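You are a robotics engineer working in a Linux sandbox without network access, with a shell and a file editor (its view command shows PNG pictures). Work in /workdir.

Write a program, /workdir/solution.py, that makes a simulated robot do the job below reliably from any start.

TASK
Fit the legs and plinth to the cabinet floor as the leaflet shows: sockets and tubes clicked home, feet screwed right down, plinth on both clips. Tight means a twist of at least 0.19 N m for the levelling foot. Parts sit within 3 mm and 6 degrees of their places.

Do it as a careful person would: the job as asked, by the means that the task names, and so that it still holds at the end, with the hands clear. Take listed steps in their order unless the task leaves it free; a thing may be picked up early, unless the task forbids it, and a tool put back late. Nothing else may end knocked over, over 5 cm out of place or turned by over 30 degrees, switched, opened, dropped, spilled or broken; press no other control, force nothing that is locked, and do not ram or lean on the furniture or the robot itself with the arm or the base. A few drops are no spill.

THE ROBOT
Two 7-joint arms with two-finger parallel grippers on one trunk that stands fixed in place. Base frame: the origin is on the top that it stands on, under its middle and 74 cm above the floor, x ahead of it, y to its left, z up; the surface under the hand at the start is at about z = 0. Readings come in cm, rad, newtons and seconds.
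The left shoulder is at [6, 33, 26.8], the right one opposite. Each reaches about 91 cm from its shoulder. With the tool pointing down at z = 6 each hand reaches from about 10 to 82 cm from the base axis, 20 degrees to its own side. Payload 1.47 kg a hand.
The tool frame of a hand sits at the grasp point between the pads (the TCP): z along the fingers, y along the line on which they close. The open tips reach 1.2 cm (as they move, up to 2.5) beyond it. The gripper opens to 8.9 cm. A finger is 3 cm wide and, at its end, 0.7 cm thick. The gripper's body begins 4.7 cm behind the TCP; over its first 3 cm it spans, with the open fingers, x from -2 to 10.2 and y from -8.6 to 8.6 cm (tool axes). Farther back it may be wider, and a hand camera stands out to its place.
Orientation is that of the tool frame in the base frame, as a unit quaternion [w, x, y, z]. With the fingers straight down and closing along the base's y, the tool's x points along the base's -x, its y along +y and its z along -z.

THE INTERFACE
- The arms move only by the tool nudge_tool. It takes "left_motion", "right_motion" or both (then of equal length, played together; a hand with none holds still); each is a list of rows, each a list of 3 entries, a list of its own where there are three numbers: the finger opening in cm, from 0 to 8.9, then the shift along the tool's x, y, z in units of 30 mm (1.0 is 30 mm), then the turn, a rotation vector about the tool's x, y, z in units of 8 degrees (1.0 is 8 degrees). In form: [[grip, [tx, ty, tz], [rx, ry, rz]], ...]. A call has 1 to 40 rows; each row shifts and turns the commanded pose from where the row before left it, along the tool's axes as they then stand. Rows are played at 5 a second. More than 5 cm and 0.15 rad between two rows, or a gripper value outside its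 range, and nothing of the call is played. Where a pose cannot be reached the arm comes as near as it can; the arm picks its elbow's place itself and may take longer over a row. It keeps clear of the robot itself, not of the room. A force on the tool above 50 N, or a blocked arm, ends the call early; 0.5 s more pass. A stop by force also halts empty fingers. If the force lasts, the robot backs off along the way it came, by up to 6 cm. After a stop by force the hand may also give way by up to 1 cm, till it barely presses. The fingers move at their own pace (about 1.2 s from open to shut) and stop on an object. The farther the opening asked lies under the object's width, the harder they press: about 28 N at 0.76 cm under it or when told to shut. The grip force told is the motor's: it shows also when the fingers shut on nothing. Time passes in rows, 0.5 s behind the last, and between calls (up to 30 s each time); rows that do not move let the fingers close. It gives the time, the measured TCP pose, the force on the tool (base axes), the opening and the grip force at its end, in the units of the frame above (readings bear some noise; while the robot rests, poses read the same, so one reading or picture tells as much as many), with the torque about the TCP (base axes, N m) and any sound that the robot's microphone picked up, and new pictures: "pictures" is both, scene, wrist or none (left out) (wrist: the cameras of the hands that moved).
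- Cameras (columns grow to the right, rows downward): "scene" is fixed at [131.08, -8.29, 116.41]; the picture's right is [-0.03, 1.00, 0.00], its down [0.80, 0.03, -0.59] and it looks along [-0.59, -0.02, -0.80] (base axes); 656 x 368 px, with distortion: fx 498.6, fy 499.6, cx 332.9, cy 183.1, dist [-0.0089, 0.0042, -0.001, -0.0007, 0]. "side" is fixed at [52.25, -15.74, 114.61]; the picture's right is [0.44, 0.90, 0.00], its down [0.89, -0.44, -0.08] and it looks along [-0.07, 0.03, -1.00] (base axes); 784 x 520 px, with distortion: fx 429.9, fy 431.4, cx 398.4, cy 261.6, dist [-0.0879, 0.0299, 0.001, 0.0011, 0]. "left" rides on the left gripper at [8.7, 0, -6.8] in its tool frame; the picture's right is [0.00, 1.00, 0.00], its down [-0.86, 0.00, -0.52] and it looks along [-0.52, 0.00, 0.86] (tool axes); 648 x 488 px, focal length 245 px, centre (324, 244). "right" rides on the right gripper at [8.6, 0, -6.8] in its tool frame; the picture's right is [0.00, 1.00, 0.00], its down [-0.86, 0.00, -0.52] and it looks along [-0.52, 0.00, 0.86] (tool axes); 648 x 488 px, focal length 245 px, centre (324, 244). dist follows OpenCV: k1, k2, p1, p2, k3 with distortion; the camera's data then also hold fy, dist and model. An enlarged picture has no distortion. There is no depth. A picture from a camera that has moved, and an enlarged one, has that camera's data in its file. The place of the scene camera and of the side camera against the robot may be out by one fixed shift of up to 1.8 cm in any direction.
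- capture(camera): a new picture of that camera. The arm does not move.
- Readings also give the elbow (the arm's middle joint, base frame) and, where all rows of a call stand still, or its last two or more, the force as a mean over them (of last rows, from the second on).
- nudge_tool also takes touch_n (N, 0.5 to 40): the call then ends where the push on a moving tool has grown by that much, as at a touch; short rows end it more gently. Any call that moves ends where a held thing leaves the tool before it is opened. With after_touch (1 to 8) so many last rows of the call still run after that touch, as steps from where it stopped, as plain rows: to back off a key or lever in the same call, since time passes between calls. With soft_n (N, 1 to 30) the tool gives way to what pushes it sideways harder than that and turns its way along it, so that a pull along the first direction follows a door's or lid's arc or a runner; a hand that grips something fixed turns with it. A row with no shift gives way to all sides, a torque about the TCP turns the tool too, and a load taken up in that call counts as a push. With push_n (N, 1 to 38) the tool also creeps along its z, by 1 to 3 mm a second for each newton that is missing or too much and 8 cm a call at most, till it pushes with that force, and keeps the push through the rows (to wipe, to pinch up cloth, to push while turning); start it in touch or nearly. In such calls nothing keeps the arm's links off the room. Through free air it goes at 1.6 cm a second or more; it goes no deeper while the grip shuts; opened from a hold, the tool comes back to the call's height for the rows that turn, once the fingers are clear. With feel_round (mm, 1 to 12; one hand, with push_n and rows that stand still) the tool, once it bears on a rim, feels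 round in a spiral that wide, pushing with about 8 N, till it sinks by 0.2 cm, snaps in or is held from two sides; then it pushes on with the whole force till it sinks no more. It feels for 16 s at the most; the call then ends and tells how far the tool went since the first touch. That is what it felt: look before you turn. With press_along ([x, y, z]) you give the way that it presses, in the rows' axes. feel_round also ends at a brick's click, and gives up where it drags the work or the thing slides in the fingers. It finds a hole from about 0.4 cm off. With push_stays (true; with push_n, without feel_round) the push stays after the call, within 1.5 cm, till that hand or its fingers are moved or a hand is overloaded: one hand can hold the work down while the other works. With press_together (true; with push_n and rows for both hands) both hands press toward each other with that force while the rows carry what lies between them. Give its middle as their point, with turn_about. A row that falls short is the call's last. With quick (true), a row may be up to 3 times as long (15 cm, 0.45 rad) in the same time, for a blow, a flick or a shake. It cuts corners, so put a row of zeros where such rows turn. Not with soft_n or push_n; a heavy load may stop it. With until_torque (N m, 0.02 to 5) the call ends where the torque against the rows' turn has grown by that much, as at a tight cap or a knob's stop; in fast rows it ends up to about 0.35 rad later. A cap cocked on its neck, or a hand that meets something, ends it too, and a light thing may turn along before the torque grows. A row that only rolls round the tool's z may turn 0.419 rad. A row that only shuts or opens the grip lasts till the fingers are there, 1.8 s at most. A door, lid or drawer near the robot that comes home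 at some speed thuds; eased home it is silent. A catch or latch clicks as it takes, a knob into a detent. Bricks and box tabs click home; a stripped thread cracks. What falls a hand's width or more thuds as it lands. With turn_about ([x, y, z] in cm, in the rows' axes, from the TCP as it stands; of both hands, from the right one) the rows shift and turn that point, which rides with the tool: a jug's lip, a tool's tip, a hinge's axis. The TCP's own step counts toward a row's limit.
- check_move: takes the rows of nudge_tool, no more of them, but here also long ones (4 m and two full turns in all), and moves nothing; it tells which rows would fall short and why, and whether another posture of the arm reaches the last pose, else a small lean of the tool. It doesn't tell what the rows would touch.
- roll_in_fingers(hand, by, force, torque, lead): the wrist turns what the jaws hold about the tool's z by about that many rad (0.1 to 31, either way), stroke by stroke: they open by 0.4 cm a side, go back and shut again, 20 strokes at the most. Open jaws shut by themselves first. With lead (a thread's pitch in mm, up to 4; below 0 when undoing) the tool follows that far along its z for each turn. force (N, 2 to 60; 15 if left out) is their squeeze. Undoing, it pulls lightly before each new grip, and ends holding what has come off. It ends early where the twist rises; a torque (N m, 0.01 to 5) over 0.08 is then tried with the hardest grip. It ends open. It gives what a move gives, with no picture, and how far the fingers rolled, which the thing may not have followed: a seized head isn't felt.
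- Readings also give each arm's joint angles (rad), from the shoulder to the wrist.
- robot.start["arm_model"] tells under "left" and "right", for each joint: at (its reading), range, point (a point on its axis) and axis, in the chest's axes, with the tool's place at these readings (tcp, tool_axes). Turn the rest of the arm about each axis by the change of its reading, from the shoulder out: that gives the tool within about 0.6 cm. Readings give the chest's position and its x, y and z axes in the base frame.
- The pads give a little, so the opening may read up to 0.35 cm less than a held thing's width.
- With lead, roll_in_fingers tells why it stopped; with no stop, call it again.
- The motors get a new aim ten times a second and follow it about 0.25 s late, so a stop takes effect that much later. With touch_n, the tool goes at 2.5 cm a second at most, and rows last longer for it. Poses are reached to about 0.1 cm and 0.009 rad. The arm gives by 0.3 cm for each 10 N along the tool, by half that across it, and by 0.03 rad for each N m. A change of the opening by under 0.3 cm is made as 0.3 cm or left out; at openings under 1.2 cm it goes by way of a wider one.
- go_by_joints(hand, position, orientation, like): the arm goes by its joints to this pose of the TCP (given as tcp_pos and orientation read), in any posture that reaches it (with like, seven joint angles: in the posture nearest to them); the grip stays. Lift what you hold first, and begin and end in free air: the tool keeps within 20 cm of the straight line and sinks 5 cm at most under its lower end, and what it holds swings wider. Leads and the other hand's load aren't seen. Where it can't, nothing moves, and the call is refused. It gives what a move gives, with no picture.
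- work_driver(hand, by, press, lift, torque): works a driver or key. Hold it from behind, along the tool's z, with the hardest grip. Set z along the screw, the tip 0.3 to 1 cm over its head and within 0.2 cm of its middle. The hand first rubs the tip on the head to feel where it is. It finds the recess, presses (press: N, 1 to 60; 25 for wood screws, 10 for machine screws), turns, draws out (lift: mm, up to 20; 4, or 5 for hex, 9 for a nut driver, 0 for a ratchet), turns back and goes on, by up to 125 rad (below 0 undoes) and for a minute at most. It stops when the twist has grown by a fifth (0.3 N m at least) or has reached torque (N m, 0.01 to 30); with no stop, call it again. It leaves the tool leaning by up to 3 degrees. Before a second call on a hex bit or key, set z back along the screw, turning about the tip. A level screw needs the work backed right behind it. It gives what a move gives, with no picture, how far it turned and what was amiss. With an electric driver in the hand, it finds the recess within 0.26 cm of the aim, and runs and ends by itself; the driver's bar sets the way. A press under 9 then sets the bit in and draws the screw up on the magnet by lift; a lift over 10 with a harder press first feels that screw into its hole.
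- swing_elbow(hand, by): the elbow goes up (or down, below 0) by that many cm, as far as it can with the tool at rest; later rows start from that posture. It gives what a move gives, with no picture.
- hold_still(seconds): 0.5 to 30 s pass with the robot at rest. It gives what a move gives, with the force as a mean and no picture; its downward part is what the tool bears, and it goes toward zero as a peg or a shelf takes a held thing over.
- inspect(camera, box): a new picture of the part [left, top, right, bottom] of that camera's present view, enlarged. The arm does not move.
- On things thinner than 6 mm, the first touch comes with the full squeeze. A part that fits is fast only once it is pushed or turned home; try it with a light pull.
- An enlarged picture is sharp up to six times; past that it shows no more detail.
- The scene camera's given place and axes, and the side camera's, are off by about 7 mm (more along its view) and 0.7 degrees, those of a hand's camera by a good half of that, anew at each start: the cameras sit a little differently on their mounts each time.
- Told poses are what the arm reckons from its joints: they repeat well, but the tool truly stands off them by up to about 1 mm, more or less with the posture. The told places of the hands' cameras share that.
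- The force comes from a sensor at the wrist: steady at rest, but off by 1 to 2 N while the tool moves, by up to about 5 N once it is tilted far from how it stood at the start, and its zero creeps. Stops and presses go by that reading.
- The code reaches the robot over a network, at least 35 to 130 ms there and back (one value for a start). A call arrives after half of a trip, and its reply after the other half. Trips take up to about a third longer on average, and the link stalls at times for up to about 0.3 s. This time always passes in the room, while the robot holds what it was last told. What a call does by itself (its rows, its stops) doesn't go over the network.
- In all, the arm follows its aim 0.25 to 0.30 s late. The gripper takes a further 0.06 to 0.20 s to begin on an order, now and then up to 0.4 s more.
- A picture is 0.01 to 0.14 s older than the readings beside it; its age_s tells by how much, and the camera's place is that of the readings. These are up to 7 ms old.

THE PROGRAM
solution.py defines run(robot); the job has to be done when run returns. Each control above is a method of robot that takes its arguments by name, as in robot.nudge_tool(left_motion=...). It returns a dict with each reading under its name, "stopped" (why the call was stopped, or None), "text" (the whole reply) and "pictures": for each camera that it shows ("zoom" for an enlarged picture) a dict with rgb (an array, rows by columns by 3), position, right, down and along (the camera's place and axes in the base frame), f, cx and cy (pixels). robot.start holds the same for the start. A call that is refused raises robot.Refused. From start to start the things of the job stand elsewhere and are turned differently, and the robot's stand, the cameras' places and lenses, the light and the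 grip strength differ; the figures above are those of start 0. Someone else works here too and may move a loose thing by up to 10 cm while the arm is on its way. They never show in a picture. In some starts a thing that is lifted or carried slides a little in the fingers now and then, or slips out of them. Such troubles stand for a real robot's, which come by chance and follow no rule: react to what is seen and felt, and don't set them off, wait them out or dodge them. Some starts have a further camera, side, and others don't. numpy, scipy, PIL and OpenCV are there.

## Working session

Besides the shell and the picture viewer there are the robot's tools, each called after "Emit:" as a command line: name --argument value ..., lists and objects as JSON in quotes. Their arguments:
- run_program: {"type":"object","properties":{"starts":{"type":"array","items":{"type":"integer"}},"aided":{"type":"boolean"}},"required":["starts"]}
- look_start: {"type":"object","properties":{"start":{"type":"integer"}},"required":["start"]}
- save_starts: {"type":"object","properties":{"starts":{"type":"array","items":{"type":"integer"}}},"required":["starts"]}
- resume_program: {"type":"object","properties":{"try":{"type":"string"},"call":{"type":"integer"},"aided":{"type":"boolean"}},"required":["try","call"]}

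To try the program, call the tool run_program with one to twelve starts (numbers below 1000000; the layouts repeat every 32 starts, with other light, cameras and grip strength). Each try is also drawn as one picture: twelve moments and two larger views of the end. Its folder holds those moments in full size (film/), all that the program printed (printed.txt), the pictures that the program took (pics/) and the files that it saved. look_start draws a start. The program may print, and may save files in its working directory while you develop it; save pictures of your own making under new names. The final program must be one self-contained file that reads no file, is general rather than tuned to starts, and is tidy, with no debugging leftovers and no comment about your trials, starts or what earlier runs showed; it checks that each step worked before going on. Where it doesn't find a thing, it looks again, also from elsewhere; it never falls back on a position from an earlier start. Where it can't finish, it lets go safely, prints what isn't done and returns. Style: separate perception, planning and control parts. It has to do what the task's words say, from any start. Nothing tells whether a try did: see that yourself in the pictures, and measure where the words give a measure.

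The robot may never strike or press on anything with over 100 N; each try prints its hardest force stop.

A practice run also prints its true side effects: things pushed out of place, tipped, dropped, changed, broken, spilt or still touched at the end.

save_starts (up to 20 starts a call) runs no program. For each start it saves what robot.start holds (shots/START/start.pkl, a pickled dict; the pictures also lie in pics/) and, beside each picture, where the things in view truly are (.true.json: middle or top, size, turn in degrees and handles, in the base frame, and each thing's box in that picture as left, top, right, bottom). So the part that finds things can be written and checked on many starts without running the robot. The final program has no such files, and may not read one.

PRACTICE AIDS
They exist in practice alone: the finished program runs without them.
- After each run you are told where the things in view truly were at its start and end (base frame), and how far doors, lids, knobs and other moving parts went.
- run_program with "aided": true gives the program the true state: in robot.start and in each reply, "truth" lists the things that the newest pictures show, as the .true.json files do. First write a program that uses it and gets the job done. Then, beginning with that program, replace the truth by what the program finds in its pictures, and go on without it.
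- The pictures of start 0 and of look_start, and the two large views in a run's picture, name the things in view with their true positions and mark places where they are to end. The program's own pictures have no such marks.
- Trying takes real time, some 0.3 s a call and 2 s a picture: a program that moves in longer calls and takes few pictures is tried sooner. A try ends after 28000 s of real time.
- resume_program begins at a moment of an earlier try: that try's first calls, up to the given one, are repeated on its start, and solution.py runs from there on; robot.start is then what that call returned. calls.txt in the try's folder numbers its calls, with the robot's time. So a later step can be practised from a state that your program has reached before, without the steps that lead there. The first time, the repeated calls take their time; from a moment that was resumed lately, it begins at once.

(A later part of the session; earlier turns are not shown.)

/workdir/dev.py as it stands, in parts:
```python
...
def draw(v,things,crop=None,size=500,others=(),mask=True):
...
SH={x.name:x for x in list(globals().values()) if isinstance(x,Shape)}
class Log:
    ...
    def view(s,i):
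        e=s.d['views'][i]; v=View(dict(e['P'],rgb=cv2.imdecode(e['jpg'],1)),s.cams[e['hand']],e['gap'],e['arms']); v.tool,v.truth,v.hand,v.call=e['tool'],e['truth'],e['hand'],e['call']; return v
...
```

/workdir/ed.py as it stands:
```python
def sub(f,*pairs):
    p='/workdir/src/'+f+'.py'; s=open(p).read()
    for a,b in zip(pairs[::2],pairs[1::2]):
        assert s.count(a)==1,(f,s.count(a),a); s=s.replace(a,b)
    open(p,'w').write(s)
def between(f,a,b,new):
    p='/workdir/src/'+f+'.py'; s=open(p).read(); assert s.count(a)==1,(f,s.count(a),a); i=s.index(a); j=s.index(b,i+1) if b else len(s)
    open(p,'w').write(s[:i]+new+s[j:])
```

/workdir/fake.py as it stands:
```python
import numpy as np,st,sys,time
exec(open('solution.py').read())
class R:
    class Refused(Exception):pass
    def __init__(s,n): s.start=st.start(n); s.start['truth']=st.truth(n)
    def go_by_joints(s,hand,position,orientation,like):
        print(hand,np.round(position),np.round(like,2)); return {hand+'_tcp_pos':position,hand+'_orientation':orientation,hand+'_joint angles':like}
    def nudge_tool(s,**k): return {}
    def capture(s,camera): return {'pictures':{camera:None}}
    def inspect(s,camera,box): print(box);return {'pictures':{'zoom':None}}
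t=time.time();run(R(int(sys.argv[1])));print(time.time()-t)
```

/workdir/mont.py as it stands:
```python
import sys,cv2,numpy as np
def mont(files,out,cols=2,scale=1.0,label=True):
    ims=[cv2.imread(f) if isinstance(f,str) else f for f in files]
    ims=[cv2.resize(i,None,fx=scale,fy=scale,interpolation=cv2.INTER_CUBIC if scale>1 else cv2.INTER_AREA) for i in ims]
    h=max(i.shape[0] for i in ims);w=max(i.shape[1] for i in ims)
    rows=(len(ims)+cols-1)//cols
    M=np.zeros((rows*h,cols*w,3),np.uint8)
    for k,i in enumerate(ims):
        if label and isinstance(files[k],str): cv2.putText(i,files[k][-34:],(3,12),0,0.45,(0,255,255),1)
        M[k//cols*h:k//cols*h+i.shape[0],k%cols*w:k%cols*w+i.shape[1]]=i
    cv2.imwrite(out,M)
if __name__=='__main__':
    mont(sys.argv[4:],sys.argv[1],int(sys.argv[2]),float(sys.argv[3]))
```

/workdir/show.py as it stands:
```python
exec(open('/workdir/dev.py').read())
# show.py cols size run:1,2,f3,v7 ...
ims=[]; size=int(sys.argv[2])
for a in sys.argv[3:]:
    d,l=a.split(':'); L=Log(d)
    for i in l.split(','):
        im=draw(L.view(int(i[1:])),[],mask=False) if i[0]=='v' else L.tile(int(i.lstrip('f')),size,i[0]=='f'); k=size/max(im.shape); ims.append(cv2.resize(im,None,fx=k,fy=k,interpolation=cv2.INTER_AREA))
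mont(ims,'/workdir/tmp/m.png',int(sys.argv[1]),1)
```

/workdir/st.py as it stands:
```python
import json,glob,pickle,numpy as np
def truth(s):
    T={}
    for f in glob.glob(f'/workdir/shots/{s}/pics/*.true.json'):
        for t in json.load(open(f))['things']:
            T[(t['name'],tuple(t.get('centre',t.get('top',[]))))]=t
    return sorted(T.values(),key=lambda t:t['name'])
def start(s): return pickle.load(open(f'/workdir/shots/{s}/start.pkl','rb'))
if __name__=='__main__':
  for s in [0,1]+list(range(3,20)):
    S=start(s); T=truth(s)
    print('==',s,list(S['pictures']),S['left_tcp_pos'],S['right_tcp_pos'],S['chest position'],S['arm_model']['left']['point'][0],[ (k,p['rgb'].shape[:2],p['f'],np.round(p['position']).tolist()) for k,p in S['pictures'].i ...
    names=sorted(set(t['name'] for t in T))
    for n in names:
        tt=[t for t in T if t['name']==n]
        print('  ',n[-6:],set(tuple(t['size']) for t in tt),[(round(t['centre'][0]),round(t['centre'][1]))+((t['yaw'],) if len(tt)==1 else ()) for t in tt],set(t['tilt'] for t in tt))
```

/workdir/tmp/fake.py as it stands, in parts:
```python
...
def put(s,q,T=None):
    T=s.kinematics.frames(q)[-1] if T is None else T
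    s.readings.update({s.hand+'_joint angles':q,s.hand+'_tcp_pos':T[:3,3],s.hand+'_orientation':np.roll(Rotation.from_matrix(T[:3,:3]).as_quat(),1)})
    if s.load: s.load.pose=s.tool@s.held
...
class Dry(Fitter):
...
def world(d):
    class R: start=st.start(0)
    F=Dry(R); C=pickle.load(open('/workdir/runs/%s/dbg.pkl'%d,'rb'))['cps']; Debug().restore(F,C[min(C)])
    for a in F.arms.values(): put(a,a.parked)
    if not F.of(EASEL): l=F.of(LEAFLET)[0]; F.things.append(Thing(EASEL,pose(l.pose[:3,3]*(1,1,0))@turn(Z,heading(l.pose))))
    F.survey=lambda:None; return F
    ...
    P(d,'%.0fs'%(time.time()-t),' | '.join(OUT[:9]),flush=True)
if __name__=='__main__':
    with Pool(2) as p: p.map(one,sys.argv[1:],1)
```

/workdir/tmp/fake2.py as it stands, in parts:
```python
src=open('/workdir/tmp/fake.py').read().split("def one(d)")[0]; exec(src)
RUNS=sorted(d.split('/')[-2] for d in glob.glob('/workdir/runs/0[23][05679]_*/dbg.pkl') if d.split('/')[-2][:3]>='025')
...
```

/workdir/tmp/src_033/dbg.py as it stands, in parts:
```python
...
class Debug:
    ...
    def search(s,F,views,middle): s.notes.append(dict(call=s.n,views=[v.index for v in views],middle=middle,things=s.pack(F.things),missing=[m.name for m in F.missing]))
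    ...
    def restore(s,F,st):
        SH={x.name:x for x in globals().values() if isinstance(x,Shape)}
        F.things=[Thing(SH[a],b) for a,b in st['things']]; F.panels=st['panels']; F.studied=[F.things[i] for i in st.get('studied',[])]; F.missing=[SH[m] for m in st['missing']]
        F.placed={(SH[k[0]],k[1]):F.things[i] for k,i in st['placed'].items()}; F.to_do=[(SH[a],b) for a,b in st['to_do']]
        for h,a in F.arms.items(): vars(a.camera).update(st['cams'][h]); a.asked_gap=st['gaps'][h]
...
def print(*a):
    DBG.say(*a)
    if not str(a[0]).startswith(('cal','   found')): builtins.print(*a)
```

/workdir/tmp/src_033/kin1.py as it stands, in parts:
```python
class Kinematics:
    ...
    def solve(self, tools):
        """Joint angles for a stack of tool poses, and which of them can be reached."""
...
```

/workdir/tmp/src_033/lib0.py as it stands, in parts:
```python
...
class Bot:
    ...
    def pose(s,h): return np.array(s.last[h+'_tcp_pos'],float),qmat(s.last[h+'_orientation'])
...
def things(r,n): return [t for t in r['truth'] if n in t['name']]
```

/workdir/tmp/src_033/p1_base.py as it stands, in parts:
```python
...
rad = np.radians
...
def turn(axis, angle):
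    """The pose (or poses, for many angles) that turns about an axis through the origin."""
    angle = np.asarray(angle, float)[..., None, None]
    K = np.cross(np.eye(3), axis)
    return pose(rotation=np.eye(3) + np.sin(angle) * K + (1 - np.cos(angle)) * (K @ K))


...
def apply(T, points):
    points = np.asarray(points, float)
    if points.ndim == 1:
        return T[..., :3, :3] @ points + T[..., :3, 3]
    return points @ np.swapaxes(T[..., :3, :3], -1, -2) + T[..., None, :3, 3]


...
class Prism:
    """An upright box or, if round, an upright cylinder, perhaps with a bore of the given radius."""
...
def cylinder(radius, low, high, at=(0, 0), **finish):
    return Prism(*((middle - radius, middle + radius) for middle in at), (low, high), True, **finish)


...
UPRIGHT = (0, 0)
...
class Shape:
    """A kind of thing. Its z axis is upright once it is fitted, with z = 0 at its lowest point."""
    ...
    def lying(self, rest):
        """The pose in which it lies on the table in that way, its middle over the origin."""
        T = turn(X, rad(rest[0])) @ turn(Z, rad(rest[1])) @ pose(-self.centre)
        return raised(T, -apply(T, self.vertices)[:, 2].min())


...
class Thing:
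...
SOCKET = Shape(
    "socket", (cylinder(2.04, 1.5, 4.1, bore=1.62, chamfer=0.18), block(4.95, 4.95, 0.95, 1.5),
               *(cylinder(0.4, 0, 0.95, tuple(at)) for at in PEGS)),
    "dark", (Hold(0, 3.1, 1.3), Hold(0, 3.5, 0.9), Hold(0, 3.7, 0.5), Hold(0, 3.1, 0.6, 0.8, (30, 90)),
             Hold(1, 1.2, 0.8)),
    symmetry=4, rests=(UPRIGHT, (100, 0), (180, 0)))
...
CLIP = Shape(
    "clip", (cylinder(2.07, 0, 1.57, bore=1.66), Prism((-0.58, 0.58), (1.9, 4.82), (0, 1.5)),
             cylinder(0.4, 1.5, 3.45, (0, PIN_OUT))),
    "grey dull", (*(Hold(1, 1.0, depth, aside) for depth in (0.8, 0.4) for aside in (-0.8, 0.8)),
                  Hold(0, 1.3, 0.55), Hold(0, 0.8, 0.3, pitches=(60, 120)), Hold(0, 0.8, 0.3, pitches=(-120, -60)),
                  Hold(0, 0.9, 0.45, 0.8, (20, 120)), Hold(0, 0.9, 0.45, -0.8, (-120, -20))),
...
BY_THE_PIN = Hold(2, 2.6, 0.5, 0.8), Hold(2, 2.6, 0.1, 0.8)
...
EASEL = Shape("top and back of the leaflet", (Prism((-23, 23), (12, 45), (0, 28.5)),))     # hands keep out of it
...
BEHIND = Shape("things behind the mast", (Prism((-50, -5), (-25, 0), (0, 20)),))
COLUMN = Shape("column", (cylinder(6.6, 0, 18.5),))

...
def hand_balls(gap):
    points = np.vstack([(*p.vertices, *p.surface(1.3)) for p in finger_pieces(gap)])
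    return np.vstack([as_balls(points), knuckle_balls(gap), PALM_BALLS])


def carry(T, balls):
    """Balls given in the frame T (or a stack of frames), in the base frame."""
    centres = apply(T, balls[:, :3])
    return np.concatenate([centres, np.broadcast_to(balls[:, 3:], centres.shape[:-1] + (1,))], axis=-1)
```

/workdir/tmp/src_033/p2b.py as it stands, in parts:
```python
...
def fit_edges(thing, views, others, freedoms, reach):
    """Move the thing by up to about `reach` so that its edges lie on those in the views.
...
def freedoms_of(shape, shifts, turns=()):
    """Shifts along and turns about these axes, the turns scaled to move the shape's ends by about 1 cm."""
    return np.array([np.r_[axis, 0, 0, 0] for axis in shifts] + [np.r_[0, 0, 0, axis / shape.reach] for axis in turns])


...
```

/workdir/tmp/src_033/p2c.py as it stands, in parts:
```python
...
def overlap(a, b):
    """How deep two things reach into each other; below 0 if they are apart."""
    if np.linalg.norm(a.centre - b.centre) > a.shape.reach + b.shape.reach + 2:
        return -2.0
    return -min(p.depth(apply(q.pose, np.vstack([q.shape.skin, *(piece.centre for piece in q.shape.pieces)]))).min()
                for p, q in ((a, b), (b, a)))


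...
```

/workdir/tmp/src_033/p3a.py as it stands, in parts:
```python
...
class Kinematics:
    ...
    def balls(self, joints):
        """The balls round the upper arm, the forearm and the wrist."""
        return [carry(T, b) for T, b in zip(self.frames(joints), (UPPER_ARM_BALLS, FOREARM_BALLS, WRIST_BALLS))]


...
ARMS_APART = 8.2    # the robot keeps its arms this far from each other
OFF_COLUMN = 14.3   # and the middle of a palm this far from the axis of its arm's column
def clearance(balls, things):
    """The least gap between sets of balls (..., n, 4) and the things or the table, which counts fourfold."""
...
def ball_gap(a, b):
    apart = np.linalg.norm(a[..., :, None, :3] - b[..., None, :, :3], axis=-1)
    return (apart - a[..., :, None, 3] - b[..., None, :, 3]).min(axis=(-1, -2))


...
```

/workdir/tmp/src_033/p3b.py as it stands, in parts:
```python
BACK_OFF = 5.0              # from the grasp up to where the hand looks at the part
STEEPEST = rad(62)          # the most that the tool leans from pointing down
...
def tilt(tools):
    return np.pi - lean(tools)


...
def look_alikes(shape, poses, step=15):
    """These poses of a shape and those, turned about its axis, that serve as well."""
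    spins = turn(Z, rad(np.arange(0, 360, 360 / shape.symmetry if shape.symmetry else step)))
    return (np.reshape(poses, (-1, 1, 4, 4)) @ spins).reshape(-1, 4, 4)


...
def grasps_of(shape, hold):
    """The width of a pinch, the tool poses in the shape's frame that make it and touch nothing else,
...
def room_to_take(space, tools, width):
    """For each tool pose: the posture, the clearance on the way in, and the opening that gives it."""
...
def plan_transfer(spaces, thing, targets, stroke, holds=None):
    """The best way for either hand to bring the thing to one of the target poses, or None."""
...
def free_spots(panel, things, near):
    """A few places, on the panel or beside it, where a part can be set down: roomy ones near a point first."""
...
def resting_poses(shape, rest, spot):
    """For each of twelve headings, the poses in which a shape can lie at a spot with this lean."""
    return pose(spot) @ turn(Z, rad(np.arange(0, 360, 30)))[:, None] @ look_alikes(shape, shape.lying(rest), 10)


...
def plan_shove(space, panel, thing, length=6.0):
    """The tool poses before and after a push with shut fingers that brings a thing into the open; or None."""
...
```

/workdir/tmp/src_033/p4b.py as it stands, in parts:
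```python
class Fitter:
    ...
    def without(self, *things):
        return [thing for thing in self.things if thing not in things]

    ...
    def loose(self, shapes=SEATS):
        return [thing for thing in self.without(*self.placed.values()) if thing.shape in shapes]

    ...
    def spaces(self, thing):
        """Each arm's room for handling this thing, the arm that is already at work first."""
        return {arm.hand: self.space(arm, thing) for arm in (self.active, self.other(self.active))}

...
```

```bash
cd /workdir && grep -n -A14 "take clip" runs/034_start107/dbg.txt | cut -c1-170 | head -50; echo; grep -h -A12 "take clip" runs/03[12]*/dbg.txt | grep -E " in | enter|mate|held|>" | cut -c1-120 | awk '{print $3}' | sort | uniq -c
```

```text
125:315 t536 take clip [40.5 26.8  1.7] right (Hold(piece=1, height=1.0, depth=0.8, aside=-0.8, pitches=(-180, 180)), '0.80 0.50') [0. 0.]
126-319 t544   pre #38 0.80 [0.01 0.04 0.  ] [ 0.   0.  -0.8] true[-0.05 -0.    0.17] tilt 0
127-326 t556    found steady 0.76 free 0.77 moved 0.09 [ 0.04 -0.06  0.01]
128-326 t556   held #39 0.76 [0. 0. 0.] [0. 0. 0.] true[-0.06  0.06  0.14] tilt 0
129-326 t556   mate #40 0.50 [ 0.14 -0.17 -0.  ] [0. 0. 0.] true[-0.   -0.08  0.  ] tilt 0
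130-330 t561  enter 11.8
131-331 t565  in 5.49 [0.2, -0.6, 4.4]
132-340 t579   meas #41 0.69 [ 0.07 -0.16  0.  ] [0.  0.  0.1] true[-0.01 -0.05  0.18] tilt 0
133-340 t579 CHECKPOINT clip
134:340 t579 take clip [23.6 34.1  1.7] left (Hold(piece=0, height=1.3, depth=0.55, aside=0.0, pitches=(-180, 180)), '1.00 0.27') [15. 15.]
135-344 t587   pre #44 0.90 [-0.04 -0.08  0.  ] [ 0.   0.  -0.5] true[ 0.04 -0.03  0.17] tilt 0
136-351 t597    found steady 0.57 free 0.63 moved 0.20 [-0.06  0.05  0.11]
137-351 t597   held #45 0.57 [0. 0. 0.] [0. 0. 0.] true[ 0.   -0.01  0.12] tilt 0
138-351 t597   mate #46 0.84 [ 0.06 -0.11 -0.02] [0. 0. 0.] true[-0.02  0.04  0.  ] tilt 0
139-355 t603  enter 11.84
140-356 t607  in 5.31 [-0.8, -2.2, 0.8]
141-365 t622   meas #47 0.66 [ 0.07 -0.12 -0.  ] [0.  0.  3.9] true[0.03 0.01 0.18] tilt 0
142:365 t622 take clip [35.3 -2.1  6.7] left (Hold(piece=2, height=2.6, depth=0.5, aside=0.8, pitches=(-180, 180)), '1.00 1.50') [0. 0.]
143-370 t631   pre #50 0.77 [ 0.05 -0.   -0.  ] [0.  0.  0.4] true[-0.03  0.01  0.18] tilt 0
144-384 t653   meas #51 0.64 [ 0.14 -0.13 -0.  ] [ 0.   0.  -0.5] true[ 0.   -0.02  0.18] tilt 0
145-384 t653 CHECKPOINT foot
146-384 t653 take foot [ 64.6 -30.4   2.4] right (Hold(piece=0, height=4.6, depth=1.2, aside=0.0, pitches=(-180, 180)), '1.00 1.50') [0. 0.]
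147-387 t662   pre #54 0.79 [0.02 0.07 0.  ] [0. 0. 0.] true[-0.04 -0.05  0.05] tilt 0
148-394 t672    found steady 0.67 free 0.75 moved 0.19 [-0.13 -0.02  0.09]
149-394 t672   held #55 0.67 [0. 0. 0.] [0. 0. 0.] true[ 0.05 -0.12  0.04] tilt 0
150-394 t672   mate #56 0.78 [0.15 0.04 0.  ] [0. 0. 0.] true[-0.    0.03  0.  ] tilt 0
151-398 t678  enter 12.3
152-398 t678  in 12.3 [0.0, 0.1, 1.1]
153-408 t693  stroke [ 0.03 -0.03 -2.54] 2.56 [0.09, 0.09, 0.04] [-1.1, -0.1, 4.9] None
154-415 t705  stroke [ 0.01  0.04 -2.94] 2.717 [0.08, -0.24, 0.0] [1.8, 0.3, 3.0] None
155-422 t718  stroke [ 0.02 -0.04 -3.33] 2.552 [0.13, 0.06, 0.04] [-1.2, -0.1, 4.4] None
156-425 t738    > roll_in_fingers the twist at the wrist rose to the torque asked for fingers rolled: 2.688 | strokes: 3

     25 >
     47 enter
     60 held
     46 in
     49 mate
```

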